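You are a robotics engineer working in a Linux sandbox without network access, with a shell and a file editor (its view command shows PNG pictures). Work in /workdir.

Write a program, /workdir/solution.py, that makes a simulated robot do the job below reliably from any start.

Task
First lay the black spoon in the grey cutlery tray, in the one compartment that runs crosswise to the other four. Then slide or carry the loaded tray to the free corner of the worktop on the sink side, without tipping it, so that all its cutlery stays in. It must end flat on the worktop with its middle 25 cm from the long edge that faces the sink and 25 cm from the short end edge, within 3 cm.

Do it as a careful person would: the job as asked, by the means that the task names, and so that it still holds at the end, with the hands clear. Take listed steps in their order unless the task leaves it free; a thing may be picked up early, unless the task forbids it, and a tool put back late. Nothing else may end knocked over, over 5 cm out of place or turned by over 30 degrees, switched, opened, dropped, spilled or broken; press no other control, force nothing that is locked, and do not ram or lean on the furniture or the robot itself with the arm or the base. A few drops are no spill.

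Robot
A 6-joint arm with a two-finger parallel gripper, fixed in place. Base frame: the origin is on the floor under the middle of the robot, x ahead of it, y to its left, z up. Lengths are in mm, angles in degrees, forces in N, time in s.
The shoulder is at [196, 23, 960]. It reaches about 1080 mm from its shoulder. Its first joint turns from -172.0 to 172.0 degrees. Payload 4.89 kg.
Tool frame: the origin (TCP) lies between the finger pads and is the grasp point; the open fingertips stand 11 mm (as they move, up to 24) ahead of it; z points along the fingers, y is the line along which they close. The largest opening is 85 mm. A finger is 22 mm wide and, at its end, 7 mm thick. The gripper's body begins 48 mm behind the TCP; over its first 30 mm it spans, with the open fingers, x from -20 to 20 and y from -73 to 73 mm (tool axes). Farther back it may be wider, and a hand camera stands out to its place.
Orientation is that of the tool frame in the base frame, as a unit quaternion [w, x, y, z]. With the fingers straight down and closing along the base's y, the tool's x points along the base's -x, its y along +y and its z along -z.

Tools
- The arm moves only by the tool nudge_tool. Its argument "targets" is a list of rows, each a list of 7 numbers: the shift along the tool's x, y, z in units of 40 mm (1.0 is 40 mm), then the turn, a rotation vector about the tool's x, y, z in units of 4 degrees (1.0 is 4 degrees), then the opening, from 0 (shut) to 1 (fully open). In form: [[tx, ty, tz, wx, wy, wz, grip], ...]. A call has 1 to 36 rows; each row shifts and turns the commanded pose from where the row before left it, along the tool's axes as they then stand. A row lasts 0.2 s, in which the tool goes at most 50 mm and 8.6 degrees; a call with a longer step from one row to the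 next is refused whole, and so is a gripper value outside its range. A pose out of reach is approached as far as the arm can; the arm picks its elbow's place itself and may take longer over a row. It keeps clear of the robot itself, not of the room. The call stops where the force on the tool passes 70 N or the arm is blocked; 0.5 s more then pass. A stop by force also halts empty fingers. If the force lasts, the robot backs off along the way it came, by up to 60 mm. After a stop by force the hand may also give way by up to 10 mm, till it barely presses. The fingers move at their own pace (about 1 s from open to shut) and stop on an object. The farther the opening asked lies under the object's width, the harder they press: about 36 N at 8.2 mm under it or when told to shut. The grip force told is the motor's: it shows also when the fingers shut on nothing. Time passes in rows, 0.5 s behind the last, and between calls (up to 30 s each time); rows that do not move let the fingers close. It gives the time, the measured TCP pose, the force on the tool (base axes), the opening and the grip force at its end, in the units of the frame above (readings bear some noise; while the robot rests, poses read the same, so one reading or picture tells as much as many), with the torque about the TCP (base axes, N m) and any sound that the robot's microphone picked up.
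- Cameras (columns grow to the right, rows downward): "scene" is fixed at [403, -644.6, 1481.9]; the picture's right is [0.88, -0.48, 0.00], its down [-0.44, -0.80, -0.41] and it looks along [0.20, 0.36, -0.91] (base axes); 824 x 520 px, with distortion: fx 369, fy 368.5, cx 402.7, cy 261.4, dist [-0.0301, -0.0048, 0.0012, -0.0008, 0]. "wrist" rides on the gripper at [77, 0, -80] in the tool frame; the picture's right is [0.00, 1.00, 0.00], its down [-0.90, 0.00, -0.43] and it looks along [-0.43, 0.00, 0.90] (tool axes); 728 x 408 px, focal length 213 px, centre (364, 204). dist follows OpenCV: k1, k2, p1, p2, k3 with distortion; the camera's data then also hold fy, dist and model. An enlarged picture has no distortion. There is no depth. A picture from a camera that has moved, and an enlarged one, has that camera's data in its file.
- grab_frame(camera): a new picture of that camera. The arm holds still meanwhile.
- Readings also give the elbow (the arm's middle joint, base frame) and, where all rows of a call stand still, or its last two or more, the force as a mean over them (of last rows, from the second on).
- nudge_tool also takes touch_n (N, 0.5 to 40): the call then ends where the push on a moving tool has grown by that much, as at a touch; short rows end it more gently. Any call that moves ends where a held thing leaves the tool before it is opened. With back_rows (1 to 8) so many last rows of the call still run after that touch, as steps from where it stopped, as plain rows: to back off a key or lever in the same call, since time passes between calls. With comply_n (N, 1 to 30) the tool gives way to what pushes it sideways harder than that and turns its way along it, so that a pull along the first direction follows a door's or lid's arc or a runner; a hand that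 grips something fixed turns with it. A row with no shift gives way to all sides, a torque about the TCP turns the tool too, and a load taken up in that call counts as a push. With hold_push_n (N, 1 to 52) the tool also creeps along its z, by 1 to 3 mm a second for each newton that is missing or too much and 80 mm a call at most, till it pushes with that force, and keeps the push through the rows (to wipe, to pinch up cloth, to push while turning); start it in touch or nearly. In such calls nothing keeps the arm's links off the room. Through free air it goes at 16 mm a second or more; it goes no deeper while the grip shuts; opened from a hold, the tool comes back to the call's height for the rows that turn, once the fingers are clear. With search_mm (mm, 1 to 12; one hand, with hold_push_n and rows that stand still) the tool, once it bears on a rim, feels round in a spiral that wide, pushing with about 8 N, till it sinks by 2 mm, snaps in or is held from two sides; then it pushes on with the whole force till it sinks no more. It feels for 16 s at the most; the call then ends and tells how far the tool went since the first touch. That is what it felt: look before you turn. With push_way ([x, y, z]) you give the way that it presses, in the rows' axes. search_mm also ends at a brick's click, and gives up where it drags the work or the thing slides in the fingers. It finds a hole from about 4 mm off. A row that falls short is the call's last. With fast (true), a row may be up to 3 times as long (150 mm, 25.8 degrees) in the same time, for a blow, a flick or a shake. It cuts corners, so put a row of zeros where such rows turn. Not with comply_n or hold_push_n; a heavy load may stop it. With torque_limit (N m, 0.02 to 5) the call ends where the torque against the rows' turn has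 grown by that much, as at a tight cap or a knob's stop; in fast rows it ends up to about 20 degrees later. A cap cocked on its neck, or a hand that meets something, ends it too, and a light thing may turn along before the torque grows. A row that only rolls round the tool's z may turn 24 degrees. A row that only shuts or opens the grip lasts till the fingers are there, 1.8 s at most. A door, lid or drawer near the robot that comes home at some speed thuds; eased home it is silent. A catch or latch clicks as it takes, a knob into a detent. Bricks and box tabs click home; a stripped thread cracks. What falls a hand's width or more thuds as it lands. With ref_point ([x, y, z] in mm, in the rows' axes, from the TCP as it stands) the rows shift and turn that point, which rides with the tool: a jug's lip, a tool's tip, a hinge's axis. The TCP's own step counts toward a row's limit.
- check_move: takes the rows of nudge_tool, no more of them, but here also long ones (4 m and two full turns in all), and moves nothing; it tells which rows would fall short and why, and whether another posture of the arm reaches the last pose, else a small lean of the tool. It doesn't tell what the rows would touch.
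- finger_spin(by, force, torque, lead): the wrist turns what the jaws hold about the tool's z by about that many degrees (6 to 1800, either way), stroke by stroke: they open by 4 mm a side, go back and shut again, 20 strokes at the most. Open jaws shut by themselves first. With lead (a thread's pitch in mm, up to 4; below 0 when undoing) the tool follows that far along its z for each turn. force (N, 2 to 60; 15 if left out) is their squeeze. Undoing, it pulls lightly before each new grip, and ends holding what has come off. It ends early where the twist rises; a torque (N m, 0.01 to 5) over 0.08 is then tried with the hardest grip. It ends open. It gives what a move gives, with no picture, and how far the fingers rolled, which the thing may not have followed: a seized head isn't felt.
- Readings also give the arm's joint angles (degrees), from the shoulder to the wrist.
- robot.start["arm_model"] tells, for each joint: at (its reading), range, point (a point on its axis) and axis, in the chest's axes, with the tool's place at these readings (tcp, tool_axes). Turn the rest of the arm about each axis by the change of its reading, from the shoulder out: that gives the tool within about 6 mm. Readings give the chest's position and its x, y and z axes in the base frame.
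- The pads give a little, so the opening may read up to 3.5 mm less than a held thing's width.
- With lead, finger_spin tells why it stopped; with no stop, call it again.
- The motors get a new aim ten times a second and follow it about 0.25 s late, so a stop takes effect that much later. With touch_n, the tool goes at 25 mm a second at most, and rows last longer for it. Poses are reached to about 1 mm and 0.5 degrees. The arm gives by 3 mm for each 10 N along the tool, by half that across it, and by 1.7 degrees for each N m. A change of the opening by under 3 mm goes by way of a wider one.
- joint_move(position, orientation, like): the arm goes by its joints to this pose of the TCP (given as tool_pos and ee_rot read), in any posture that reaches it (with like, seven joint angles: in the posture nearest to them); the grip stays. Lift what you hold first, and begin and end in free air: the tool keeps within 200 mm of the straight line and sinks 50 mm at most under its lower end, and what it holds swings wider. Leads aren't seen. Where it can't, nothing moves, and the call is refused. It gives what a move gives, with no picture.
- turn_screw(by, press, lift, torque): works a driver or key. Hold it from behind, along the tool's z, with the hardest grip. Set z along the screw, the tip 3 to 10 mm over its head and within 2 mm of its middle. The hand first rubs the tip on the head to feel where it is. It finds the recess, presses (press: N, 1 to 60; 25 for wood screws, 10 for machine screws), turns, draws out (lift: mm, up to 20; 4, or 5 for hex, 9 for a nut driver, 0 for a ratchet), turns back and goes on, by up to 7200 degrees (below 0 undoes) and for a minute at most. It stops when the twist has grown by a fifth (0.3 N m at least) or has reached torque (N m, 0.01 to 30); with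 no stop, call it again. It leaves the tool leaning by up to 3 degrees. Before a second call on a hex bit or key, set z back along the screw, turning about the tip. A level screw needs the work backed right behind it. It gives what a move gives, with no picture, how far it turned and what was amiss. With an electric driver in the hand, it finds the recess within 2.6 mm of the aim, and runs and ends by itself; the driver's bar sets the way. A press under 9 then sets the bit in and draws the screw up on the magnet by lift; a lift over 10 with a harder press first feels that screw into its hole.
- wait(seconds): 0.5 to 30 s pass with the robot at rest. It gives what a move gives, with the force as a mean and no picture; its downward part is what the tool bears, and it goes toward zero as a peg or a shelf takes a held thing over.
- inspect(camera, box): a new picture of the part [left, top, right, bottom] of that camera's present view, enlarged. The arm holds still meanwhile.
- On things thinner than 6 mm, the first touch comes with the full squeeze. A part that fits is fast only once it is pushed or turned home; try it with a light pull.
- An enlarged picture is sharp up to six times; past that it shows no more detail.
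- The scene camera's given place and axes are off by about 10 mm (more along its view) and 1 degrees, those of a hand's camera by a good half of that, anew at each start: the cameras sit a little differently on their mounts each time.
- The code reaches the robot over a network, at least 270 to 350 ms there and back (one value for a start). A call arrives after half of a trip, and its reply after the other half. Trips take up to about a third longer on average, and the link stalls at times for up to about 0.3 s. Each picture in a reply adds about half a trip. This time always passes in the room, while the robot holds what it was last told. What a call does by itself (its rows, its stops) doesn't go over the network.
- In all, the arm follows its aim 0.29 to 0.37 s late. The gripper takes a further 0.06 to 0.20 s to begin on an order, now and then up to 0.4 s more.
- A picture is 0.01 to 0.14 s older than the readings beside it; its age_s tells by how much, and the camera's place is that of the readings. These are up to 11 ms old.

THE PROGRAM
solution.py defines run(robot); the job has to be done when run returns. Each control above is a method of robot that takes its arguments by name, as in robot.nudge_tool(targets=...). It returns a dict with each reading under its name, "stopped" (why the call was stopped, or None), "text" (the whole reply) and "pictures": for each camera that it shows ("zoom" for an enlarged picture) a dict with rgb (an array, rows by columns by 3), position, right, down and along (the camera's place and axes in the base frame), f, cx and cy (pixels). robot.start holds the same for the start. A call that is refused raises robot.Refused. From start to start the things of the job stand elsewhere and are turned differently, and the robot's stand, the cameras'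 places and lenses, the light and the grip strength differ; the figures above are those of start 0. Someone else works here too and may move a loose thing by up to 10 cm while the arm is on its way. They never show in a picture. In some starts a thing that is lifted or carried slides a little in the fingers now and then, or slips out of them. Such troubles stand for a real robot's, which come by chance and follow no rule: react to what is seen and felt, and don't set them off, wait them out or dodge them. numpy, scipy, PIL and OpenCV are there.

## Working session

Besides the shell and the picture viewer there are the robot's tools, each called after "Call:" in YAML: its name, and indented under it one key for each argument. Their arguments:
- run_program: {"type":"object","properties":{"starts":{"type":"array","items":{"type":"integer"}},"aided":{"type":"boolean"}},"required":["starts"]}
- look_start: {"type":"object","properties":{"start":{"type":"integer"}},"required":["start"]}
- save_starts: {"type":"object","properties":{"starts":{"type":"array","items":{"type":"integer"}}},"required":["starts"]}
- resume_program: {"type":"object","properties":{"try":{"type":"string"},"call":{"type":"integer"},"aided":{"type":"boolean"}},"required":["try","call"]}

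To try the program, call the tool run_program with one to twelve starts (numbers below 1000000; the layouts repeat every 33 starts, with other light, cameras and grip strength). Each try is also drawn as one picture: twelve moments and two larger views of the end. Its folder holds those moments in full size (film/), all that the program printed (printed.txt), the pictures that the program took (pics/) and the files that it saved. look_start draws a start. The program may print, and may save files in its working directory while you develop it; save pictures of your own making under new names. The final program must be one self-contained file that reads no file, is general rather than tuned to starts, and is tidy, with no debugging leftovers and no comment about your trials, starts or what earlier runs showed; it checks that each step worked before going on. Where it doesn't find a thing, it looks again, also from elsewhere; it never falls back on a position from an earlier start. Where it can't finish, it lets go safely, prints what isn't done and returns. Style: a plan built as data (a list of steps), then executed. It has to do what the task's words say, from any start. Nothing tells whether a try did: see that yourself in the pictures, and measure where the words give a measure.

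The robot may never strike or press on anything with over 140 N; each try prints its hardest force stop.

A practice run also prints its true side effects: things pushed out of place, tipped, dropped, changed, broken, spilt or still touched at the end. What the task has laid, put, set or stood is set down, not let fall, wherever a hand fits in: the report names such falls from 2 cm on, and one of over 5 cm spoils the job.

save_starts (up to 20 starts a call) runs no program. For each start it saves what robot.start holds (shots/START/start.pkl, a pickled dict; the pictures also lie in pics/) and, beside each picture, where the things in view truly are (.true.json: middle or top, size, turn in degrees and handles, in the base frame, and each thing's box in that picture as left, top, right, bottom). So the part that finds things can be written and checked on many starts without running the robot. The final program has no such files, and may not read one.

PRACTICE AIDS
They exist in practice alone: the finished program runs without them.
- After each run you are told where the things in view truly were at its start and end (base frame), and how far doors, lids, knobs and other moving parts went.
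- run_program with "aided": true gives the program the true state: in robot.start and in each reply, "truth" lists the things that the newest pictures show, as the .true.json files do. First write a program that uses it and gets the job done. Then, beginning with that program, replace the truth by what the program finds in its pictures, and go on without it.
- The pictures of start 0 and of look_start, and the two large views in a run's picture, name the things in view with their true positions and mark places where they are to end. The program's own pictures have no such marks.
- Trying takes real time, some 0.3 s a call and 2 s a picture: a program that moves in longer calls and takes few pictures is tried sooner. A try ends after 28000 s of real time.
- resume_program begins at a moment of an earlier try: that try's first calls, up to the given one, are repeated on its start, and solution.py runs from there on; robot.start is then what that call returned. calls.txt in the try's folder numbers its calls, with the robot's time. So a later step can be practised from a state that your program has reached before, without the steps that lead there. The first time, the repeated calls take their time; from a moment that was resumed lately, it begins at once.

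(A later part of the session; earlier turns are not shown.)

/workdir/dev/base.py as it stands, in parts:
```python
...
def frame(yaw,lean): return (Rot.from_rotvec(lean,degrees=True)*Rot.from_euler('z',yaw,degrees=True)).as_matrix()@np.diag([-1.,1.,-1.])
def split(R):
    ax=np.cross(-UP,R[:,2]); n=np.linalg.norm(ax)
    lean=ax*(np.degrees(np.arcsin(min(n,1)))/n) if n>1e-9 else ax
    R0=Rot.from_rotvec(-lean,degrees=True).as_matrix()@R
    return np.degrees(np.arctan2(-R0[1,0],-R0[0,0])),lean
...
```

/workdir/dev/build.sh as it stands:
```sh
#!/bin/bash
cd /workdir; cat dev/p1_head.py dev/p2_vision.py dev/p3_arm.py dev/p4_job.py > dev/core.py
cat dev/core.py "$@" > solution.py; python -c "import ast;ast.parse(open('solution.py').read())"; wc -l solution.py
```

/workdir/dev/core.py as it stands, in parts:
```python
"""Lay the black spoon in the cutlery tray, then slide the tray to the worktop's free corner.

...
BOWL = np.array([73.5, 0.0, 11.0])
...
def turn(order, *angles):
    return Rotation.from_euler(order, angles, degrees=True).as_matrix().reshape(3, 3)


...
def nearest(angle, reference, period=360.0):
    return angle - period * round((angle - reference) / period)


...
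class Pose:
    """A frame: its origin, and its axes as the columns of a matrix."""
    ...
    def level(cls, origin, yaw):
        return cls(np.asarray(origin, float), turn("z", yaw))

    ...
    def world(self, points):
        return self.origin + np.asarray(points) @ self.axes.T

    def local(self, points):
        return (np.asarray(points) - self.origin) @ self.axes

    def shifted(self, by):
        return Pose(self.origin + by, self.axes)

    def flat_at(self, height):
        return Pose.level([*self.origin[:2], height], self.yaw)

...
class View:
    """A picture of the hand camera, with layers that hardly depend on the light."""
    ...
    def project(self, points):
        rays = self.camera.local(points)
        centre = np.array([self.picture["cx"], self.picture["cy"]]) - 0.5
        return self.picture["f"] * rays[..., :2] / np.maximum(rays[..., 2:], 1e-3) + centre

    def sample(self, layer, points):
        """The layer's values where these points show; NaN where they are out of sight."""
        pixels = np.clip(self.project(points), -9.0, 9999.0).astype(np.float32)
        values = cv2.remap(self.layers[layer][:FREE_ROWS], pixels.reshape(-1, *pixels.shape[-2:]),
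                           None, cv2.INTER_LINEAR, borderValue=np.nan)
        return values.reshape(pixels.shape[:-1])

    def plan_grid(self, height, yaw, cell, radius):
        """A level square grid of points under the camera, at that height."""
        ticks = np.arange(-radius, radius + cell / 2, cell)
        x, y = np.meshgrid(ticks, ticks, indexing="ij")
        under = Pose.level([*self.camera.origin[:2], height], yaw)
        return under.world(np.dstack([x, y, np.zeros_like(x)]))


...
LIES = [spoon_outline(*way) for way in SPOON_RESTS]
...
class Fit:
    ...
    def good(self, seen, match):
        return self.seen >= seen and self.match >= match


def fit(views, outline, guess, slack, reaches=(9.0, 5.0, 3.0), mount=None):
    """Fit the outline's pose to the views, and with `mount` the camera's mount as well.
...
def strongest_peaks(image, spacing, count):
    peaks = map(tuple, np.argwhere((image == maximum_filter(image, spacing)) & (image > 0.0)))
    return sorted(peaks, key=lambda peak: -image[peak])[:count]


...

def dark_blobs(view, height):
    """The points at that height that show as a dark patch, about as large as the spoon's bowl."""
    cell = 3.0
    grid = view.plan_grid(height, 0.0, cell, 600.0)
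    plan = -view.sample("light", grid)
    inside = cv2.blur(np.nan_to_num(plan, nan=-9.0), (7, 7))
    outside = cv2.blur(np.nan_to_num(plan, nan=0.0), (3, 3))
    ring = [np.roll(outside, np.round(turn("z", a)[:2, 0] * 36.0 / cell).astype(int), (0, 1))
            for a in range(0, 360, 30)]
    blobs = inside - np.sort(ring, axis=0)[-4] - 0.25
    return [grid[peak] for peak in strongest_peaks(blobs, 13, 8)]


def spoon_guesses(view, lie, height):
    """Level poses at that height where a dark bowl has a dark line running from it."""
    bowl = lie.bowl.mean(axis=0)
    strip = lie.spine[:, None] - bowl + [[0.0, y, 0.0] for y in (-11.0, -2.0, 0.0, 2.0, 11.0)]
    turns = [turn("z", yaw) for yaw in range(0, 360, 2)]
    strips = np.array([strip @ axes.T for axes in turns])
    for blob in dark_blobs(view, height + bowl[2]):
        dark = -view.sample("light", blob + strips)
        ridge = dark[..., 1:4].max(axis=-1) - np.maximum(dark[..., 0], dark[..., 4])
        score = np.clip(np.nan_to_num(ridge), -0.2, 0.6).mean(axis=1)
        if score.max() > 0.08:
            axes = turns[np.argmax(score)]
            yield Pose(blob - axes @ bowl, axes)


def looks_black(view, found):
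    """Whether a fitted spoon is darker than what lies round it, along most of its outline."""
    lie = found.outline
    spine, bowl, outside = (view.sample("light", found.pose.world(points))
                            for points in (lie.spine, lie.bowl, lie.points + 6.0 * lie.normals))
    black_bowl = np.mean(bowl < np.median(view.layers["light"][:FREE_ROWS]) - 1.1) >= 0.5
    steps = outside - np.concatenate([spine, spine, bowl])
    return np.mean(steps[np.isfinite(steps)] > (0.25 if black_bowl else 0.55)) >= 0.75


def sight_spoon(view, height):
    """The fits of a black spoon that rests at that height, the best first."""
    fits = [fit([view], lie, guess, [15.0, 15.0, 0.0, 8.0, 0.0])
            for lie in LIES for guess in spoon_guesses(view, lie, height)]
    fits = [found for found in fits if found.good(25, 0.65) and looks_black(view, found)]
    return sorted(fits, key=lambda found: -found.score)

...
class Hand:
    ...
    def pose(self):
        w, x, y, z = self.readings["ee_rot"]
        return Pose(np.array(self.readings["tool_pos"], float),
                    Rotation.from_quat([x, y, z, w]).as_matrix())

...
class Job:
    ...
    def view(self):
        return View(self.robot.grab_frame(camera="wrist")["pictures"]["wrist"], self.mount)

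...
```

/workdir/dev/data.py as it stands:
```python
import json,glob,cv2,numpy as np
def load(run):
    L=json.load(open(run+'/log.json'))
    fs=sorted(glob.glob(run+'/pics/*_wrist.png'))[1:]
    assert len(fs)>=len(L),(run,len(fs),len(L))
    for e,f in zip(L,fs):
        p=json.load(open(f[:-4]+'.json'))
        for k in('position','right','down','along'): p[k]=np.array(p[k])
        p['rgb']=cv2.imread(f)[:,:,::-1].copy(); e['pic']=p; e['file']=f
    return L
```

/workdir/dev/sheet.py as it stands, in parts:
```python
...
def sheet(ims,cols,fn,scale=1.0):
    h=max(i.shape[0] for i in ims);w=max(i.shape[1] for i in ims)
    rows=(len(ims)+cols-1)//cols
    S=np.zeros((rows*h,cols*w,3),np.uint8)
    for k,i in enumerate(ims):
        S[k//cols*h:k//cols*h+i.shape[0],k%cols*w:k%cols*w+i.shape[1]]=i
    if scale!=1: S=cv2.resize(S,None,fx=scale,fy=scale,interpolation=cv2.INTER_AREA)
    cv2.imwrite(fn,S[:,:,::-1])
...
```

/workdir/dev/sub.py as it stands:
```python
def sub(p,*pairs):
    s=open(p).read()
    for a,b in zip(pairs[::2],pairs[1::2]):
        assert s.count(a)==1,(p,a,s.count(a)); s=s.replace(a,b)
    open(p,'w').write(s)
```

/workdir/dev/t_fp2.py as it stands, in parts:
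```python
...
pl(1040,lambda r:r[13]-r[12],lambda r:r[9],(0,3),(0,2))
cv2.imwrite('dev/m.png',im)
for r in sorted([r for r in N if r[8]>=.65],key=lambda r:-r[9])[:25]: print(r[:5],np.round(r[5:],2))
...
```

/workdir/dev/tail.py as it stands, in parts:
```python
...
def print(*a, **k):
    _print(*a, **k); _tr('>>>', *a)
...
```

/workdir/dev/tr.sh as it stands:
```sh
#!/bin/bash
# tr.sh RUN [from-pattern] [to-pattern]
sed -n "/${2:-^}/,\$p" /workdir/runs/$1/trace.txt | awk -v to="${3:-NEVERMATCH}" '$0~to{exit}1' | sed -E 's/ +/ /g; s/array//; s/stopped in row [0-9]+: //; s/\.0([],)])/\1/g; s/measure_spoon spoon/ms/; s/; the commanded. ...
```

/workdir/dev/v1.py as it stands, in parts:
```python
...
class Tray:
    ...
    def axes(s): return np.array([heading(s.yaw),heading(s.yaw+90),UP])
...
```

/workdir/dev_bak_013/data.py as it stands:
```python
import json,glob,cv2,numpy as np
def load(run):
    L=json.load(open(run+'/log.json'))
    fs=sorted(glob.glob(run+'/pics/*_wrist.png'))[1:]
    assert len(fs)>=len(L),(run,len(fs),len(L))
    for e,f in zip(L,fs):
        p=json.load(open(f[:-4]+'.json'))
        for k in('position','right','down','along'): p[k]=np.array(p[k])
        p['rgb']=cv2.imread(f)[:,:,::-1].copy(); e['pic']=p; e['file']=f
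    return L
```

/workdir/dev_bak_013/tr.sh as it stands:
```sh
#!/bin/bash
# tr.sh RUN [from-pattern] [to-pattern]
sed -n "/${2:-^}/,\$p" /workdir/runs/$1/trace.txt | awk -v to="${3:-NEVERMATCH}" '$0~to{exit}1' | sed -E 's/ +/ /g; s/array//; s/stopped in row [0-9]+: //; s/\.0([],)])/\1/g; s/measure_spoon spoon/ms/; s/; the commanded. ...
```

```bash
cd /workdir; dev/tr.sh 014_start12 'choose a grip' 'look at the tray again'; echo -----; dev/tr.sh 014_start16 'practice drop'
```

```text
choose a grip on the spoon t 68.1
 Grasp [5, 8, 30, 0, 0, 0]
grip the spoon t 68.1
 #12 confirm spoon0 [-2.2 1.3 -0.5 -0.2 0. ] 22 1.0 shift 0.3 
 move [ 548. -643.5 946. ] err [-0.5 2. -2.4] F [-1, -0.9, 0.4] w 30.0 t 83.5 
 #13 confirm spoon0 [-2.2 1.3 -0.5 -0.2 0. ] 14 1.0 shift 0.1 
 width 6.5
carry the spoon to the tray t 86.2
 move [ 547.5 -641.5 1013.6] err [1. 1.2 0.2] F [0.2, 0.4, -0.7] w 0.0 t 88.6 the held thing left th
>>> Could not carry the spoon to the tray: the held thing left the tool
measure the tray t 88.6
 #14 locate tray [-2.1 -0.2 -0.1 0.2] 74 0.96
find the spoon t 92.3
 #15 sight ('spoon1', ([ 0.4, -0.9, 0.1, 1.2, 0. ]), 0.97)
 #17 ms ('spoon1', ([-2. , 2. , -2.6, 0.6, 0. ]), 0.78, 0.9, -2.4)
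choose a grip on the spoon t 103.9
 Grasp [-50, 12, 30, 0, 0, 0]
grip the spoon t 103.9
 #18 confirm spoon1 [-1.2 2.2 -2.6 1.1 0. ] 14 1.0 shift 0.9 
 move [ 503.7 -591.9 941.1] err [ 0.4 -1.4 -0.9] F [0.7, 0.3, -0.1] w 30.0 t 123.6 
 #19 confirm spoon1 [-1.6 1.1 -2.6 0.9 0. ] 4 1.0 shift 1.2 
>>> Could not grip the spoon: the spoon does not show where it was
measure the tray t 126.5
 #20 locate tray [-2.2 -0.6 -0.6 0.3] 74 0.96
find the spoon t 130.0
 #21 sight ('spoon0', ([-3.3, 2.4, -0.5, 0.5, 0. ]), 0.97)
 #23 ms ('spoon0', ([-1.9, 1.6, -0.5, 0.5, 0. ]), 0.97, 0.39, 0)
choose a grip on the spoon t 141.2
 Grasp [-10, 4, 20, 0, 0, 0]
grip the spoon t 141.2
 #24 confirm spoon0 [-1.8 1.7 -0.5 0.5 0. ] 18 1.0 shift 0.1 
 move [ 531.6 -623.8 942. ] err [-1.8 -0.2 -0.3] F [-0.5, -0.1, 0.4] w 20.2 t 156.9 
 #25 confirm spoon0 [-1.8 1.7 -0.5 0.5 0. ] 12 1.0 shift 0.0 
 width 6.5
carry the spoon to the tray t 159.4
 move [ 529.8 -624. 1011.8] err [0.1 0. 1. ] F [0.6, 0, 0.3] w 0.0 t 161.9 the held thing left th
>>> Could not carry the spoon to the tray: the held thing left the tool
measure the tray t 161.9
 #26 locate tray [-2. -0.2 -0.2 0.2] 74 0.96
find the spoon t 165.6
 #27 sight ('spoon0', ([-3.9, 1.7, -0.5, 0.6, 0. ]), 0.97)
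 #29 ms ('spoon0', ([-2.7, 1.2, -0.5, 0.6, 0. ]), 0.97, 0.42, 0)
choose a grip on the spoon t 176.5
 Grasp [20, 1, 20, 0, 0, 0]
grip the spoon t 176.5
 #30 confirm spoon0 [-2.7 1.2 -0.5 0.5 0. ] 24 1.0 shift 0.1 
 move [ 544.6 -639.8 939. ] err [ 1.8 -1.9 0.2] F [0, 0.1, 0.8] w 19.9 t 193.1 
 #31 confirm spoon0 [-2.6 1.2 -0.5 0.6 0. ] 16 1.0 shift 0.1 
 width 5.7
carry the spoon to the tray t 195.8
 move [ 672.6 -361.2 1019.6] err [ 1.4 -91.2 1.6] F [-0.8, 0.1, 0] w 0.0 t 202.3 the held thing left th
>>> Could not carry the spoon to the tray: the held thing left the tool
measure the tray t 202.3
 #32 locate tray [-1.8 -0.2 -0.4 0.2] 74 0.96
find the spoon t 205.2
 #33 sight ('spoon1', ([-11.1, 3. , 0.1, 7.7, 0. ]), 0.84)
 #35 ms ('spoon0', ([-3.1, -1.3, -0.5, 0.6, 0. ]), 1, 0.39, 0)
choose a grip on the spoon t 215.6
 Grasp [5, 8, 30, 0, 0, 0]
grip the spoon t 215.6
 #36 confirm spoon0 [-3.1 -1.3 -0.5 0.6 0. ] 22 1.0 shift 0.0 
 move [ 636.9 -460. 946. ] err [ 0.3 -0.3 -0.5] F [0.1, -1.1, -0.6] w 29.9 t 236.4 
 #37 confirm spoon0 [-3.1 -1.2 -0.5 0.6 0. ] 14 1.0 shift 0.1 
 width 6.1
carry the spoon to the tray t 239.1
 move [ 637.2 -460.3 1015.5] err [-0.4 -0.7 -0.6] F [-0.2, 0, 0.3] w 0.0 t 241.8 the held thing left th
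>>> Could not carry the spoon to the tray: the held thing left the tool
measure the tray t 241.8
 #38 locate tray [-2.1 -0.3 -0.2 0.2] 74 1.0
find the spoon t 244.8
 #39 sight ('spoon0', ([-10.8, -1.1, -0.5, 0.6, 0. ]), 0.85)
 #41 ms ('spoon0', ([-3.4, -1. , -0.5, 0.7, 0. ]), 1, 0.36, 0)
choose a grip on the spoon t 254.2
 Grasp [5, 4, 30, 0, 0, 0]
grip the spoon t 254.2
 #42 confirm spoon0 [-3.4 -1.1 -0.5 0.7 0. ] 22 1.0 shift 0.1 
 move [ 614.6 -458.9 942. ] err [ 0.2 0.3 -1.9] F [0.1, 0.4, 0.1] w 30.1 t 274.5 
 #43 confirm spoon0 [-3.4 -0.8 -0.5 0.8 0. ] 14 1.0 shift 0.2 
 width 6.6
carry the spoon to the tray t 277.2
 move [ 614.8 -458.6 1010.2] err [0.6 0.1 1.5] F [0, 0.2, -0.4] w 0.1 t 279.9 the held thing left th
>>> Could not carry the spoon to the tray: the held thing left the tool
measure the tray t 279.9
 #44 locate tray [-1.7 -0.4 -0.4 0.2] 74 0.96
find the spoon t 283.0
 #45 sight ('spoon0', ([-5. , -1. , -0.5, 0.3, 0. ]), 0.95)
 #47 ms ('spoon0', ([-2.8, -1.1, -0.5, 0.4, 0. ]), 0.97, 0.4, 0)
choose a grip on the spoon t 293.4
 Grasp [-10, 4, 20, 0, 0, 0]
grip the spoon t 293.4
 #48 confirm spoon0 [-2.8 -0.8 -0.5 0.4 0. ] 18 1.0 shift 0.3 
 move [ 579.2 -463.6 942. ] err [-1.5 -1.6 -0.6] F [0.8, 0.8, 0.2] w 19.9 t 312.6 
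 #49 confirm spoon0 [-2.8 -1. -0.5 0.4 0. ] 10 1.0 shift 0.2 
 width 6.3
carry the spoon to the tray t 315.4
 #50 confirm tray [-3.4 -0.2 0. 0.4] 13 0.83 shift 1.7 
>>> Could not drop: practice drop
measure the tray t 326.4
 #51 locate tray [-2.3 -0.4 -0.6 0.2] 74 1.0
find the spoon t 329.2
 #52 sight ('spoon0', ([-1.1, 1.1, -4.5, 0.6, 0. ]), 1)
 #54 ms ('spoon0', ([-2.8, -0.2, -0.5, 0.7, 0. ]), 1, 0.36, 4)
choose a grip on the spoon t 339.1
 Grasp [5, 12, 20, 0, -5, 0]
grip the spoon t 339.1
 #55 confirm spoon0 [-2.8 -0.6 -0.5 0.6 0. ] 22 1.0 shift 0.4 
 move [ 647.2 -366.2 953.9] err [-0.5 -0.3 0.8] F [0.4, 0.1, -0.7] w 20.0 t 357.2 
 #56 confirm spoon0 [-2.8 -0.2 -0.5 0.8 0. ] 14 1.0 shift 0.4 
 width 6.5
carry the spoon to the tray t 359.9
lay the spoon in the compartment t 361.4
 move [ 657.3 -361.4 954. ] err [ 0.8 -0.1 1. ] F [0.1, 0.7, 0.9] w 6.5 t 364.6 
see the spoon in the compartment t 368.4
 #57 locate tray [-2. -0.5 -0.6 0.2] 74 1.0
 #58 sight ('spoon0', ([-1.1, -0.9, -4.5, 0.4, 0. ]), 0.97)
 #60 ms ('spoon0', ([-2.8, -0.9, -0.5, 0.5, 0. ]), 1, 0.35, 4)
-----
>>> Could not drop: practice drop
measure the tray t 139.6
 #21 locate tray [-0.6 0.3 -1. -0.5] 74 0.96
find the spoon t 142.3
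 #22 sight ('spoon0', ([ 1.7, 2. , -4.5, -0.6, 0. ]), 0.95)
 #24 ms ('spoon0', ([ 0.7, 0.6, -0.5, -0.7, 0. ]), 0.95, 0.46, 4)
choose a grip on the spoon t 151.9
 Grasp None
see the spoon in the compartment t 151.9
 #25 locate tray [-0.6 0. -0.9 -0.5] 74 0.96
 #26 sight ('spoon1', ([-0.8, 0.8, -3.9, -1. , 0. ]), 0.9)
 #28 ms ('spoon1', ([ 1.5, 0.7, 0.1, -0.6, 0. ]), 0.8, 1.03, 4.2)
look at the tray again t 181.2
 #29 locate tray [-0.4 0.1 -0.9 -0.4] 74 1.0
grip the tray t 192.4
 #30 confirm tray [-1.1 -0.1 0. -0.3] 24 1.0 shift 0.7 
 move [ 481.8 -316.1 970. ] err [0.2 2.6 0.6] F [-0.3, -0.3, -0.3] w 25.7 t 205.1 
 #31 confirm tray [ 1.3 -0.3 0. -0.4] 16 0.89 shift 2.4 
 width 3.8
slide the tray to the corner t 207.6
 slide [594.3, -313.2, 970.5] [-2.4, 1, 3.3]
 move [ 593.7 -314.7 970.7] err [ 0.6 1.5 -0.2] F [-2.4, 1, 3.3] w 3.8 t 214.5 
 slide [595.1, -178.4, 970.6] [0.7, -2.6, 2.8]
 slide [596.1, -42.7, 970.4] [-0.4, -2.9, 2.8]
 slide [594.6, 81.5, 970.2] [-0.9, -3.5, 3.1]
 move [598. 81.4 970.7] err [-3.4 0.1 -0.5] F [-0.9, -3.5, 3.1] w 3.8 t 237.6 
see the tray in its place t 241.9
 #32 locate tray [-1. -0.4 -0.5 -0.6] 74 1.0
>>> The tray's middle is 246 mm from the long edge and 250 mm from the end edge.
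see the spoon still in the compartment t 245.7
 #33 locate tray [-0.8 -0.1 -0.4 -0.6] 74 0.96
 #34 sight ('spoon0', ([10.2, 1.3, -4.5, -1.5, 0. ]), 0.8)
 #36 ms ('spoon0', ([-66. , 77.3, -0.5, 85.2, 0. ]), 0.62, 1.51, 4)
>>> Could not see the spoon still in the compartment: it lies elsewhere
measure the tray t 257.7
 #37 locate tray [-0.7 -0.3 -0.6 -0.6] 74 1.0
find the spoon t 268.8
 #38 sight ('spoon0', ([ 0.1, -1.1, -4.5, -0.7, 0. ]), 0.93)
 #40 ms ('spoon0', ([ 0.9, 0.5, -0.5, -0.8, 0. ]), 0.95, 0.51, 4)
choose a grip on the spoon t 278.7
 Grasp None
see the spoon in the compartment t 278.7
 #41 locate tray [-0.7 0.1 0. -0.6] 74 1.0
 #42 sight ('spoon0', ([ 0. , 0.7, -4.5, -0.9, 0. ]), 0.95)
 #44 ms ('spoon0', ([ 0.4, 0.6, -0.5, -0.8, 0. ]), 0.95, 0.48, 4)
look at the tray again t 312.2
 #45 locate tray [-0.9 -0.3 -0.1 -0.6] 74 1.0
grip the tray t 321.2
 #46 confirm tray [-0.6 -0.6 0. -0.6] 27 0.89 shift 0.5 
 move [594.2 78.4 970. ] err [0.3 2. 0.9] F [-0.2, 0, -0.2] w 26.0 t 335.2 
 #47 confirm tray [ 1.1 -0.6 0. -0.5] 16 0.89 shift 1.7 
 width 3.6
slide the tray to the corner t 337.9
 slide [597.8, 80.4, 971] [-0.1, 1.2, 0.3]
 move [598.1 80.4 971. ] err [-0.3 0. 0. ] F [-0.1, 1.2, 0.3] w 3.6 t 339.4 
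 slide [598.5, 80.4, 971.1] [-1.8, 1.3, -0.4]
 move [598.1 80.7 971. ] err [ 0.4 -0.3 0.1] F [-1.8, 1.3, -0.4] w 3.6 t 340.9 
see the tray in its place t 344.8
 #48 locate tray [-1.1 -0.6 -0.1 -0.8] 74 1.0
>>> The tray's middle is 250 mm from the long edge and 250 mm from the end edge.
see the spoon still in the compartment t 348.6
 #49 locate tray [-1.1 -0.5 -0.3 -0.8] 74 0.96
 #50 sight ('spoon0', ([ 0.7, 0.3, -4.5, -0.1, 0. ]), 0.9)
 #52 ms ('spoon0', ([ 0.6, 0.1, -0.5, -0.1, 0. ]), 0.95, 0.53, 4)
>>> Done: the spoon lies in the crosswise compartment and the tray stands at the corner.
```

```bash
cd /workdir; dev/tr.sh 014_start8 'practice drop' 'look at the tray again'; echo -----; dev/tr.sh 014_start2 'practice drop' 'look at the tray again'; grep -H "confirm tray" runs/014*/trace.txt | sed -E 's/ +/ /g'
```

```text
>>> Could not drop: practice drop
measure the tray t 112.6
 #15 locate tray [0.5 0.9 0. 0.2] 74 0.8
find the spoon t 115.4
 #16 sight ('spoon2', ([ 0.5, 40.7, -44.3, -171. , 0. ]), 0.65)
 #18 ms None
 #19 sight ('spoon0', ([ 24.1, 30.5, -47.5, 0.1, 0. ]), 0.89)
 #21 ms None
 #22 sight ('spoon0', ([ 2.7, 24.7, -47.5, 0.9, 0. ]), 0.79)
 #24 ms ('spoon1', ([-32.4, 0.6, 8. , 0.3, 0. ]), 0.63, 1.56, 56.2)
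choose a grip on the spoon t 164.5
 Grasp [-10, 1, 30, 0, 0, 0]
grip the spoon t 164.5
 #25 confirm spoon1 [-33.5 0.6 8. 0.4 0. ] 22 0.91 shift 1.1 
 move [ 504.3 -367.5 988.9] err [-0. 0.7 0.3] F [0.5, -0.4, -0.1] w 30.2 t 185.6 
 #26 confirm spoon1 [-35.6 -3.1 8. -4.2 0. ] 10 0.7 shift 4.3 
 width 6.3
carry the spoon to the tray t 188.4
 #27 confirm tray [ 0.2 -17.9 0. -0.5] 13 0.43 shift 5.3 
>>> Could not carry the spoon to the tray: the tray does not show where it was
 move [ 504.3 -366.7 989.3] err [ 0.4 -0.4 -1. ] F [-0.6, -0.6, 0.3] w 2.5 t 203.1 
measure the tray t 206.8
 #28 locate tray [0.4 0.9 0.2 0.4] 74 1.0
find the spoon t 209.6
 #29 sight ('spoon1', ([ 6.4, 1.6, -3.9, 0.1, 18. ]), 0.88)
 #31 ms ('spoon0', ([ 0.2, 2.2, -0.5, 0.5, 18. ]), 0.78, 1.35, 4)
choose a grip on the spoon t 222.9
 Grasp [5, 12, 20, 0, 0, 0]
grip the spoon t 222.9
 #32 confirm spoon0 [ 0.3 3.3 -0.5 3.2 18. ] 20 1.0 shift 1.1 
 move [ 551.3 -378. 954. ] err [ 1. 0.5 -0.2] F [-0.3, -0.5, 0.3] w 19.9 t 244.1 
 #33 confirm spoon0 [ 0.3 3.5 -0.5 3.8 18. ] 14 1.0 shift 0.2 
 width 2.6
carry the spoon to the tray t 246.7
lay the spoon in the compartment t 248.2
 move [ 565.2 -376.7 954. ] err [ 0.6 -0.4 0.2] F [0.2, 0.7, -0.3] w 2.6 t 251.6 
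see the spoon in the compartment t 255.7
 #34 locate tray [0.7 0.9 0.1 0.4] 74 1.0
 #35 sight ('spoon3', ([ 0.2, -0.5, -2.3, -0.6, 50. ]), 0.85)
 #37 ms ('spoon3', ([-2.2, -0.3, 1.7, -0.5, 50. ]), 0.88, 1.03, 4)
-----
>>> Could not drop: practice drop
measure the tray t 115.4
 #16 locate tray [-1.5 -1.6 -0.1 -0. ] 74 0.76
find the spoon t 118.2
 #17 sight ('spoon0', ([ -1. , 15.2, -50.5, 0.3, 0. ]), 0.82)
 #19 ms ('spoon0', ([-1.6, -1.1, -3.1, 0.2, 0. ]), 1, 0.54, 47.4)
choose a grip on the spoon t 134.1
 Grasp [5, 1, 30, 0, 0, 0]
grip the spoon t 134.1
 #20 confirm spoon0 [-1.6 -1.4 -3.1 0.1 0. ] 22 1.0 shift 0.3 
 move [ 518.4 -433.4 986.4] err [ 0.2 0.2 -1. ] F [0.4, -0.6, -0.4] w 30.4 t 153.5 
 #21 confirm spoon0 [-1.6 -1.2 -3.1 0.3 0. ] 14 1.0 shift 0.2 
 width 6.8
carry the spoon to the tray t 156.3
 #22 confirm tray [ -1. -34.6 0. -0.2] 23 0.0 shift 3.5 
>>> Could not carry the spoon to the tray: the tray does not show where it was
 move [ 518.6 -433. 985.5] err [0.5 0.7 2.5] F [-0.1, 0.4, 1.2] w 6.1 t 170.2 the force on the tool
measure the tray t 174.0
 #23 locate tray [-1.5 -1.2 0.2 0.4] 74 1.0
find the spoon t 177.1
 #24 sight ('spoon0', ([-1.9, -1. , -4.5, -0.1, 0. ]), 0.95)
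 #26 ms ('spoon0', ([-2.3, -1.6, -0.5, -0.1, 0. ]), 0.97, 0.6, 4)
choose a grip on the spoon t 187.1
 Grasp [20, 12, 20, 0, -5, 0]
grip the spoon t 187.1
 #27 confirm spoon0 [-2.4 -1.2 -0.5 -0.3 0. ] 24 1.0 shift 0.4 
 move [ 524.5 -412.7 953.9] err [-0.1 0.1 1.5] F [-0.1, -0.6, -0.1] w 20.1 t 208.7 
 #28 confirm spoon0 [-2.3 -1.6 -0.5 -0.4 0. ] 16 1.0 shift 0.4 
 width 6.0
carry the spoon to the tray t 211.5
lay the spoon in the compartment t 213.1
 move [ 536.5 -406.1 954. ] err [ 0.1 -0.2 1.5] F [-1.8, 0, 5.4] w 6.0 t 216.5 
see the spoon in the compartment t 220.9
 #29 locate tray [-1.8 -1.1 0.1 0.4] 74 1.0
 #30 sight ('spoon0', ([-2.2, -1.7, -4.5, -0.2, 0. ]), 0.95)
 #32 ms ('spoon0', ([-3. , -1.9, -0.5, -0. , 0. ]), 0.95, 0.68, 4)
runs/014_start12/trace.txt: #50 confirm tray [-3.4 -0.2 0. 0.4] 13 0.83 shift 1.7 
runs/014_start12/trace.txt: #62 confirm tray [-1.3 -0.4 0. 0.4] 26 0.89 shift 0.8 
runs/014_start12/trace.txt: #63 confirm tray [-0.7 -0.7 0. 0.4] 17 0.88 shift 0.7 
runs/014_start13/trace.txt: #14 confirm tray [-0.7 -1.3 0. -1. ] 11 1.0 shift 1.4 
runs/014_start13/trace.txt: #21 confirm tray [-0.3 -0.8 0. -0.8] 11 1.0 shift 1.2 
runs/014_start13/trace.txt: #27 confirm tray [-1.5 -0.3 0. -0.3] 26 1.0 shift 0.7 
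runs/014_start13/trace.txt: #28 confirm tray [-0.7 -0.6 0. -0.2] 8 1.0 shift 0.9 
runs/014_start14/trace.txt: #14 confirm tray [ 0.2 -1.5 -0.1 -0.7] 13 0.83 shift 2.5 
runs/014_start14/trace.txt: #24 confirm tray [ 0.6 0.6 -0.1 -0.6] 30 1.0 shift 1.5 
runs/014_start14/trace.txt: #25 confirm tray [ 0.3 0.6 -0.1 -0.5] 12 1.0 shift 0.3 
runs/014_start16/trace.txt: #20 confirm tray [-0.7 -1. 0. -0.6] 13 1.0 shift 1.0 
runs/014_start16/trace.txt: #30 confirm tray [-1.1 -0.1 0. -0.3] 24 1.0 shift 0.7 
runs/014_start16/trace.txt: #31 confirm tray [ 1.3 -0.3 0. -0.4] 16 0.89 shift 2.4 
runs/014_start16/trace.txt: #46 confirm tray [-0.6 -0.6 0. -0.6] 27 0.89 shift 0.5 
runs/014_start16/trace.txt: #47 confirm tray [ 1.1 -0.6 0. -0.5] 16 0.89 shift 1.7 
runs/014_start2/trace.txt: #15 confirm tray [-0.9 -1.7 0. 0. ] 19 1.0 shift 0.3 
runs/014_start2/trace.txt: #22 confirm tray [ -1. -34.6 0. -0.2] 23 0.0 shift 3.5 
runs/014_start2/trace.txt: #34 confirm tray [-0.6 0.3 0. 0.6] 26 0.76 shift 1.8 
runs/014_start2/trace.txt: #35 confirm tray [-0.1 0.2 0. 0.6] 13 1.0 shift 0.5 
runs/014_start8/trace.txt: #14 confirm tray [-1.2 -0.5 0. -0.2] 12 1.0 shift 1.8 
runs/014_start8/trace.txt: #27 confirm tray [ 0.2 -17.9 0. -0.5] 13 0.43 shift 5.3 
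runs/014_start8/trace.txt: #39 confirm tray [0.1 1.5 0. 0.6] 27 0.83 shift 0.4 
runs/014_start8/trace.txt: #40 confirm tray [0.7 1.7 0. 0.7] 11 1.0 shift 0.6 
```

```bash
cd /workdir; cat > dev/moves.py <<'E'
import json,sys
for r in sys.argv[1:]:
    L=json.load(open('runs/'+r+'/log.json')); last=None; print('==',r)
    for i,e in enumerate(L):
        T=e['truth']; t=T.get('cutlery tray'); s=T.get('black spoon')
        k=(t and ([int(v) for v in t['centre']],t['yaw'],t.get('tilt')),s and ([int(v) for v in s['centre']],s['yaw'],s['tilt']))
        if k!=last: print(i,e['name'],*k)
        last=k
E
python dev/moves.py 014_start2 014_start8 014_start16 013_start2 013_start8
cat > dev/crop.py <<'E'
"""crop.py cols scale run:idx ... crops round the true spoon"""
import sys; sys.path.insert(0,'dev')
from core import *
from data import load; from sheet import sheet
ims=[]; C={}
for a in sys.argv[3:]:
    run,idx=a.split(':'); L=C.setdefault(run,None) or load('runs/'+run); C[run]=L
    for i in idx.split(','):
        e=L[int(i)]; v=View(e['pic'],np.array(e['mount'])); c=v.project(np.array(e['truth']['black spoon']['centre'])).astype(int)
        im=np.pad(v.picture['rgb'],((200,200),(200,200),(0,0)))[c[1]+110:c[1]+290, c[0]+110:c[0]+290]
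        im=cv2.resize(im,(540,540),interpolation=cv2.INTER_CUBIC); cv2.putText(im,run+':'+i,(5,15),0,.5,(255,255,0)); ims.append(im)
sheet(ims,int(sys.argv[1]),'dev/m.png',float(sys.argv[2]))
E
python dev/crop.py 4 0.75 014_start8:18,21,24,31 014_start12:17,39 014_start16:28,36
```

```text
== 014_start2
0 find_corner ([518, -255, 939], 180.0, 0) ([636, -588, 925], 62.0, 0)
15 carry_spoon ([518, -255, 939], 180.0, 0) ([519, -396, 999], 0.0, 2)
16 find_tray ([518, -255, 939], 180.0, 0) ([515, -432, 975], 0.0, 0)
22 carry_spoon ([521, -222, 955], 180.0, 5) ([518, -396, 1007], 2.0, 6)
23 find_tray ([517, -266, 939], -180.0, 0) ([507, -414, 929], 3.0, 0)
29 check_spoon ([517, -266, 939], -180.0, 0) ([520, -403, 929], 0.0, 0)
36 check_tray ([550, 145, 939], 180.0, 0) ([551, 8, 929], -1.0, 0)
== 014_start8
0 find_corner ([557, -264, 939], 180.0, 0) ([540, -731, 925], 53.0, 0)
14 carry_spoon ([557, -264, 939], 180.0, 0) ([558, -401, 1001], 0.0, 6)
15 find_tray ([557, -264, 939], 180.0, 0) ([553, -368, 972], 0.0, 0)
27 carry_spoon ([554, -241, 939], -178.0, 0) ([584, -412, 990], -12.0, 98)
28 find_tray ([554, -239, 939], -178.0, 0) ([546, -381, 929], -7.0, 18)
34 check_spoon ([554, -239, 939], -178.0, 0) ([560, -385, 930], -6.0, 50)
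41 check_tray ([600, 100, 939], 180.0, 0) ([599, -46, 930], -9.0, 49)
== 014_start16
0 find_corner ([483, -296, 939], -180.0, 0) ([421, -605, 925], -151.0, 0)
13 grip_spoon ([483, -296, 939], -180.0, 0) ([447, -552, 925], -160.0, 0)
20 carry_spoon ([483, -296, 939], -180.0, 0) ([480, -435, 1004], 179.0, 0)
21 find_tray ([483, -296, 939], -180.0, 0) ([490, -422, 929], -176.0, 0)
32 check_tray ([595, 99, 939], 180.0, 0) ([602, -27, 929], -176.0, 0)
48 check_tray ([599, 99, 939], 180.0, 0) ([605, -27, 929], -177.0, 0)
== 013_start2
0 find_corner ([518, -255, 939], 180.0, 0) ([636, -588, 925], 62.0, 0)
14 grip_spoon ([518, -255, 939], 180.0, 0) ([720, -566, 925], 53.0, 0)
21 find_tray ([518, -255, 939], 180.0, 0) ([509, -388, 930], -1.0, 174)
29 find_tray ([518, -254, 939], -180.0, 0) ([511, -394, 930], -6.0, 174)
46 check_tray ([549, 146, 939], 179.0, 0) ([541, 6, 930], -7.0, 174)
== 013_start8
0 find_corner ([557, -264, 939], 180.0, 0) ([540, -731, 925], 53.0, 0)
13 grip_spoon ([557, -264, 939], 180.0, 0) ([525, -673, 925], 55.0, 0)
20 find_tray ([557, -264, 939], 180.0, 0) ([551, -365, 968], -1.0, 5)
30 check_spoon ([556, -260, 939], -179.0, 0) ([554, -393, 931], 11.0, 71)
```

View /workdir/dev/m.png

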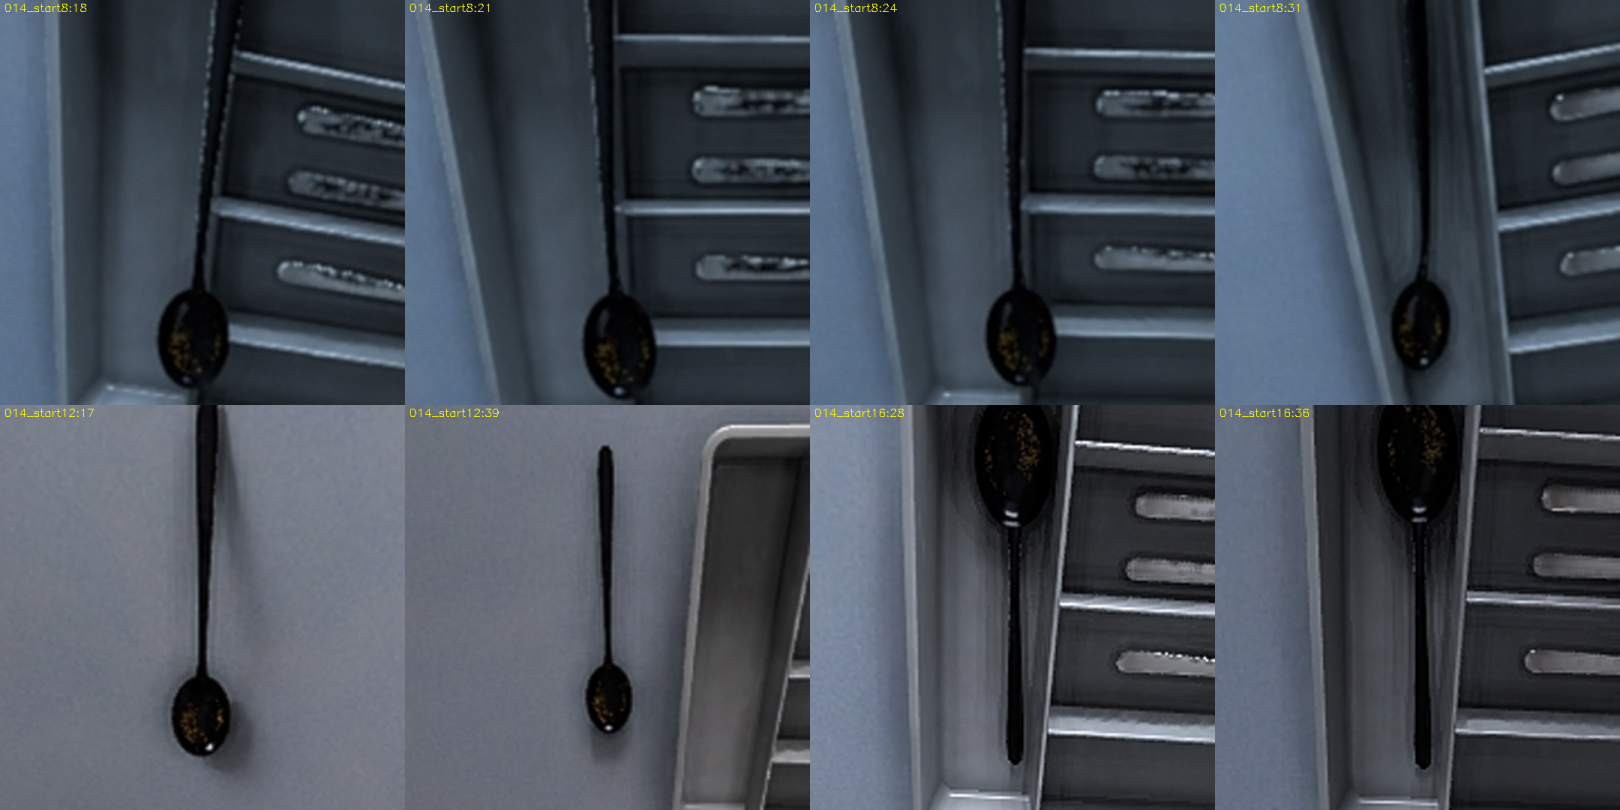

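```bash
cd /workdir; cat > dev/t_dbg.py <<'E'
import sys; sys.path.insert(0,'dev')
from core import *
from data import load
np.set_printoptions(precision=1,suppress=True,linewidth=200)
for a in sys.argv[1:]:
    run,i,h=a.split(':'); L=load('runs/'+run); e=L[int(i)]; h=float(h); v=View(e['pic'],np.array(e['mount'])); t=e['truth']['black spoon']
    tp=Pose.level([*t['centre'][:2],914+h],t['yaw']); print(a,'blobs',[tp.local(b-BOWL@tp.axes.T)[:2].round() for b in dark_blobs(v,914+h+11)][:4])
    for k,lie in enumerate(LIES[:2]):
        for g in list(spoon_guesses(v,lie,914+h))+[tp]:
            if norm(g.origin-tp.origin)>60: continue
            f=fit([v],lie,g,[15,15,0,8,0]); print('   ',k,tp.local(g.origin),round(nearest(g.yaw-tp.yaw,0)),'->',tp.local(f.pose.origin),round(nearest(f.pose.yaw-tp.yaw,0)),f.seen,round(f.match,2),round(f.gap,2),looks_black(v,f))
E
python dev/t_dbg.py 014_start8:18:45 014_start8:21:45 014_start8:24:45 014_start12:17:0 014_start12:39:0 014_start16:28:0 014_start16:36:0
```

```text
014_start8:18:45 blobs [array([-19.,   5.]), array([-109.,    8.]), array([-148.,    8.]), array([-184.,  230.])]
    0 [-25.2   5.5   0. ] 0 -> [-19.8   0.7   0. ] 0 40 0.72 1.22 False
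    0 [5.3 0.1 0. ] 174 -> [-4.2  1.8  0. ] 169 40 0.4 2.28 False
    0 [0. 0. 0.] 0 -> [-1.1  0.7  0. ] 0 38 1.0 0.59 True
    1 [-20.7   5.5   0. ] 0 -> [-16.2  -0.7   0. ] -2 38 0.74 1.3 False
    1 [ 1.1 -0.   0. ] 176 -> [ 2.5 -2.6  0. ] 173 40 0.4 2.3 False
    1 [39.1 -5.2  0. ] 170 -> [32.6 -4.   0. ] 164 36 0.42 2.02 False
    1 [0. 0. 0.] 0 -> [4.5 0.1 0. ] 0 39 0.95 0.97 True
014_start8:21:45 blobs [array([-16.,   5.]), array([-106.,    8.]), array([-121.,  233.]), array([-130.,  -49.])]
    0 [-22.5   2.5   0. ] 2 -> [-19.7   0.9   0. ] 0 36 0.75 1.14 False
    0 [-51.  31.   0.] -94 -> [-49.9  33.1   0. ] -91 40 0.6 1.94 False
    0 [0. 0. 0.] 0 -> [-1.5  0.7  0. ] 0 40 1.0 0.56 True
    1 [-51.4  29.3   0. ] -96 -> [-59.8  28.6   0. ] -95 40 0.38 2.07 False
    1 [0. 0. 0.] 0 -> [3.7 0.2 0. ] 0 38 0.95 1.05 True
014_start8:24:45 blobs [array([-17.,   8.]), array([-107.,   11.]), array([-149.,    8.]), array([-35., 230.])]
    0 [-23.6   4.9   0. ] 2 -> [-20.7   0.6   0. ] 0 40 0.72 1.28 False
    0 [4.1 2.1 0. ] 176 -> [-7.9  1.9  0. ] 171 39 0.44 2.3 False
    0 [0. 0. 0.] 0 -> [-1.9  0.6  0. ] 0 36 1.0 0.54 True
    1 [-19.2   7.7   0. ] 0 -> [-9.7 -0.9  0. ] -2 40 0.75 1.36 False
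    1 [ 2.4 -0.5  0. ] 174 -> [-11.9   2.9   0. ] 171 39 0.41 2.24 False
    1 [0. 0. 0.] 0 -> [3.2 0.1 0. ] 0 36 0.97 0.93 True
014_start12:17:0 blobs [array([-22.,  -1.]), array([-152.,    1.]), array([-119.,  318.]), array([  47., -196.])]
    0 [-28.4   0.9   0. ] -1 -> [-32.   -0.8   0. ] 1 40 0.6 1.67 False
    0 [1.7 2.4 0. ] -179 -> [5.1 0.7 0. ] -174 40 0.45 2.07 False
    0 [0. 0. 0.] 0 -> [-2.4 -0.4  0. ] 0 40 0.98 0.41 True
    1 [-22.7  -1.6   0. ] 1 -> [-21.3  -0.7   0. ] 0 40 0.6 1.49 True
    1 [-4.1 -3.4  0. ] 177 -> [ 3.3 -0.4  0. ] -179 40 0.5 1.85 False
    1 [0. 0. 0.] 0 -> [ 3.5 -0.3  0. ] 1 40 0.98 0.48 True
014_start12:39:0 blobs [array([-18.,  -2.]), array([-153.,   -6.]), array([-157.,  126.]), array([ 23., 309.])]
    0 [-24.6  -3.4   0. ] 1 -> [-10.8  -1.    0. ] 1 40 0.85 1.02 True
    0 [-0.1  1.3  0. ] -175 -> [-8.6 -1.9  0. ] -171 40 0.4 2.38 False
    0 [0. 0. 0.] 0 -> [-3.6 -0.9  0. ] 1 40 0.98 0.47 True
    1 [-19.9  -0.2   0. ] 3 -> [-17.1  -1.3   0. ] 0 40 0.75 1.21 True
    1 [-1.5  1.2  0. ] -175 -> [-10.5  -3.2   0. ] -172 40 0.42 2.25 False
    1 [0. 0. 0.] 0 -> [-0.2 -0.9  0. ] 0 40 0.95 0.55 True
014_start16:28:0 blobs [array([-14., -11.]), array([2., 9.]), array([-146.,    1.]), array([-142., -284.])]
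    0 [7.6 1.5 0. ] 180 -> [10.1 -0.3  0. ] -179 40 0.5 1.95 False
    0 [0. 0. 0.] 0 -> [ 0.5 -0.6  0. ] -1 40 0.95 0.55 True
    1 [3.  0.3 0. ] 4 -> [ 4.  -0.6  0. ] -1 40 0.88 0.66 True
    1 [ 3.  -3.8  0. ] 176 -> [-0.3 -1.3  0. ] 173 40 0.38 2.3 False
    1 [0. 0. 0.] 0 -> [ 4.  -0.6  0. ] -1 40 0.88 0.66 True
014_start16:36:0 blobs [array([2., 8.]), array([-143.,    0.]), array([-116.,   -5.]), array([-138., -223.])]
    0 [10.3 -5.3  0. ] 176 -> [13.6 -9.5  0. ] 172 40 0.4 2.23 False
    0 [-22.3  45.3   0. ] 174 -> [-18.  43.   0.] 179 40 0.45 2.02 False
    0 [-49.6 -29.4   0. ] 78 -> [-56.8 -39.7   0. ] 80 40 0.5 1.84 False
    0 [0. 0. 0.] 0 -> [ 0.9 -0.5  0. ] -1 40 0.95 0.52 True
    1 [ 2.8 -4.8  0. ] 176 -> [-0.4 -0.3  0. ] -179 40 0.6 1.79 False
    1 [-23.5  48.2   0. ] 176 -> [-27.1  44.5   0. ] 178 40 0.5 2.1 False
    1 [ 9.2 43.1  0. ] 174 -> [ 2.8 42.7  0. ] 178 40 0.45 2.2 False
    1 [0. 0. 0.] 0 -> [ 4.7 -0.5  0. ] -1 40 0.88 0.63 True
```

```bash
cd /workdir; python - <<'E'
import sys; sys.path.insert(0,'dev')
from sub import sub
s=open('dev/p2_vision.py').read()
a=s.index('def dark_blobs'); b=s.index('def looks_black')
s=s[:a]+'''def dark_blobs(view, height):
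    """The middles of the dark patches at that height that are about as large as a spoon's bowl."""
    cell = 3.0
    grid = view.plan_grid(height, 0.0, cell, 600.0)
    plan = -view.sample("light", grid)
    inside = cv2.blur(np.nan_to_num(plan, nan=-9.0), (7, 7))
    outside = cv2.blur(np.nan_to_num(plan, nan=0.0), (3, 3))
    ring = [np.roll(outside, np.round(turn("z", a)[:2, 0] * 36.0 / cell).astype(int), (0, 1))
            for a in range(0, 360, 30)]
    around = np.sort(ring, axis=0)[-4]
    for peak in strongest_peaks(inside - around - 0.25, 13, 8):
        dark, middle = grid[plan > (inside[peak] + around[peak]) / 2.0], grid[peak]
        for _ in range(5):
            middle = dark[norm(dark - middle, axis=1) < 32.0].mean(axis=0)
        yield middle


def spoon_guesses(view, height):
    """Ways of lying and poses at that height where a dark bowl has a dark line running from it."""
    blobs = list(dark_blobs(view, height + BOWL[2]))
    turns = [turn("z", yaw) for yaw in range(0, 360, 2)]
    for lie in LIES:
        bowl = (lie.bowl.min(axis=0) + lie.bowl.max(axis=0)) / 2.0 - [3.0, 0.0, 0.0]
        strip = lie.spine[:, None] - bowl + [[0.0, y, 0.0] for y in (-11.0, -2.0, 0.0, 2.0, 11.0)]
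        strips = np.array([strip @ axes.T for axes in turns])
        for blob in blobs:
            dark = -view.sample("light", blob + strips)
            ridge = dark[..., 1:4].max(axis=-1) - np.maximum(dark[..., 0], dark[..., 4])
            score = np.clip(np.nan_to_num(ridge), -0.2, 0.6).mean(axis=1)
            if score.max() > 0.08:
                axes = turns[np.argmax(score)]
                yield lie, Pose(blob - axes @ bowl, axes).flat_at(height)


'''+s[b:]
open('dev/p2_vision.py','w').write(s)
sub('dev/p2_vision.py','''            for lie in LIES for guess in spoon_guesses(view, lie, height)]''','''            for lie, guess in spoon_guesses(view, height)]''')
E
dev/build.sh
cat > dev/t_sight.py <<'E'
import sys; sys.path.insert(0,'dev')
import os; os.environ['OMP_NUM_THREADS']='1'; os.environ['OPENBLAS_NUM_THREADS']='1'
from core import *
from data import load
import glob,pickle,time
from multiprocessing import Pool
cv2.setNumThreads(1)
np.set_printoptions(precision=1,suppress=True,linewidth=200)
def work(run):
    out=[]; L=load(run)
    for i,e in enumerate(L):
        if 'black spoon' not in e['truth'] or e['name'] not in ('find_spoon','check_spoon','find_tray','check_tray','draw_spoon_clear','measure_spoon'): continue
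        if run.endswith(('013_start8','013_start12')) and i>45: continue
        t=e['truth']['black spoon']; v=View(e['pic'],np.array(L[-1]['mount'])); z=t['centre'][2]; h=0 if z<935 else 22 if z<958 else 45
        best=None
        for k in ([0] if t['tilt']<35 else [1] if t['tilt']>140 else [2,3]):
            lie=LIES[k]; p=Pose.level([0,0,0],t['yaw']); p=p.shifted(t['centre']-p.world(lie.frame.world([0,0,10.5])))
            f=fit([v],lie,p.flat_at(914+h),[15,15,0,8,0])
            if best is None or f.score>best.score: best=f
        if not (best.good(32,0.85) and looks_black(v,best)): continue
        G=[(lie,g) for lie,g in spoon_guesses(v,914.+h) if lie is best.outline]
        G=sorted(G,key=lambda g:norm(g[1].origin-best.pose.origin)+abs(nearest(g[1].yaw-best.pose.yaw,0)))
        if not G: out.append((run[5:],i,e['name'],'none',99,0)); continue
        f=fit([v],best.outline,G[0][1],[15,15,0,8,0])
        out.append((run[5:],i,e['name'],(best.pose.local(G[0][1].origin)[:2],round(nearest(G[0][1].yaw-best.pose.yaw,0))),norm(f.pose.origin-best.pose.origin),f.match))
    return out
if __name__=='__main__':
    runs=[r for r in sorted(glob.glob('runs/*')) if os.path.exists(r+'/log.json') and r[5:8] in sys.argv[1:]]
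    with Pool(2) as p: R=sum(p.map(work,runs,1),[])
    print(len(R),'views'); 
    E=np.array([[*r[3][0],r[3][1]] for r in R if r[3]!='none']); print('guess err pct',np.percentile(E,[2,10,50,90,98],axis=0).T)
    for r in R:
        if r[4]>3: print(r)
E
time python dev/t_sight.py 006 007 010 011 013 014
```

```text
977 solution.py
418 views
guess err pct [[-6.2 -4.9 -3.6 -2.1 -0.7]
 [-2.1 -0.9  1.3  2.5  3.2]
 [-2.  -2.  -1.   1.   2. ]]
real	1m19.526s
user	2m20.940s
sys	0m6.035s
```

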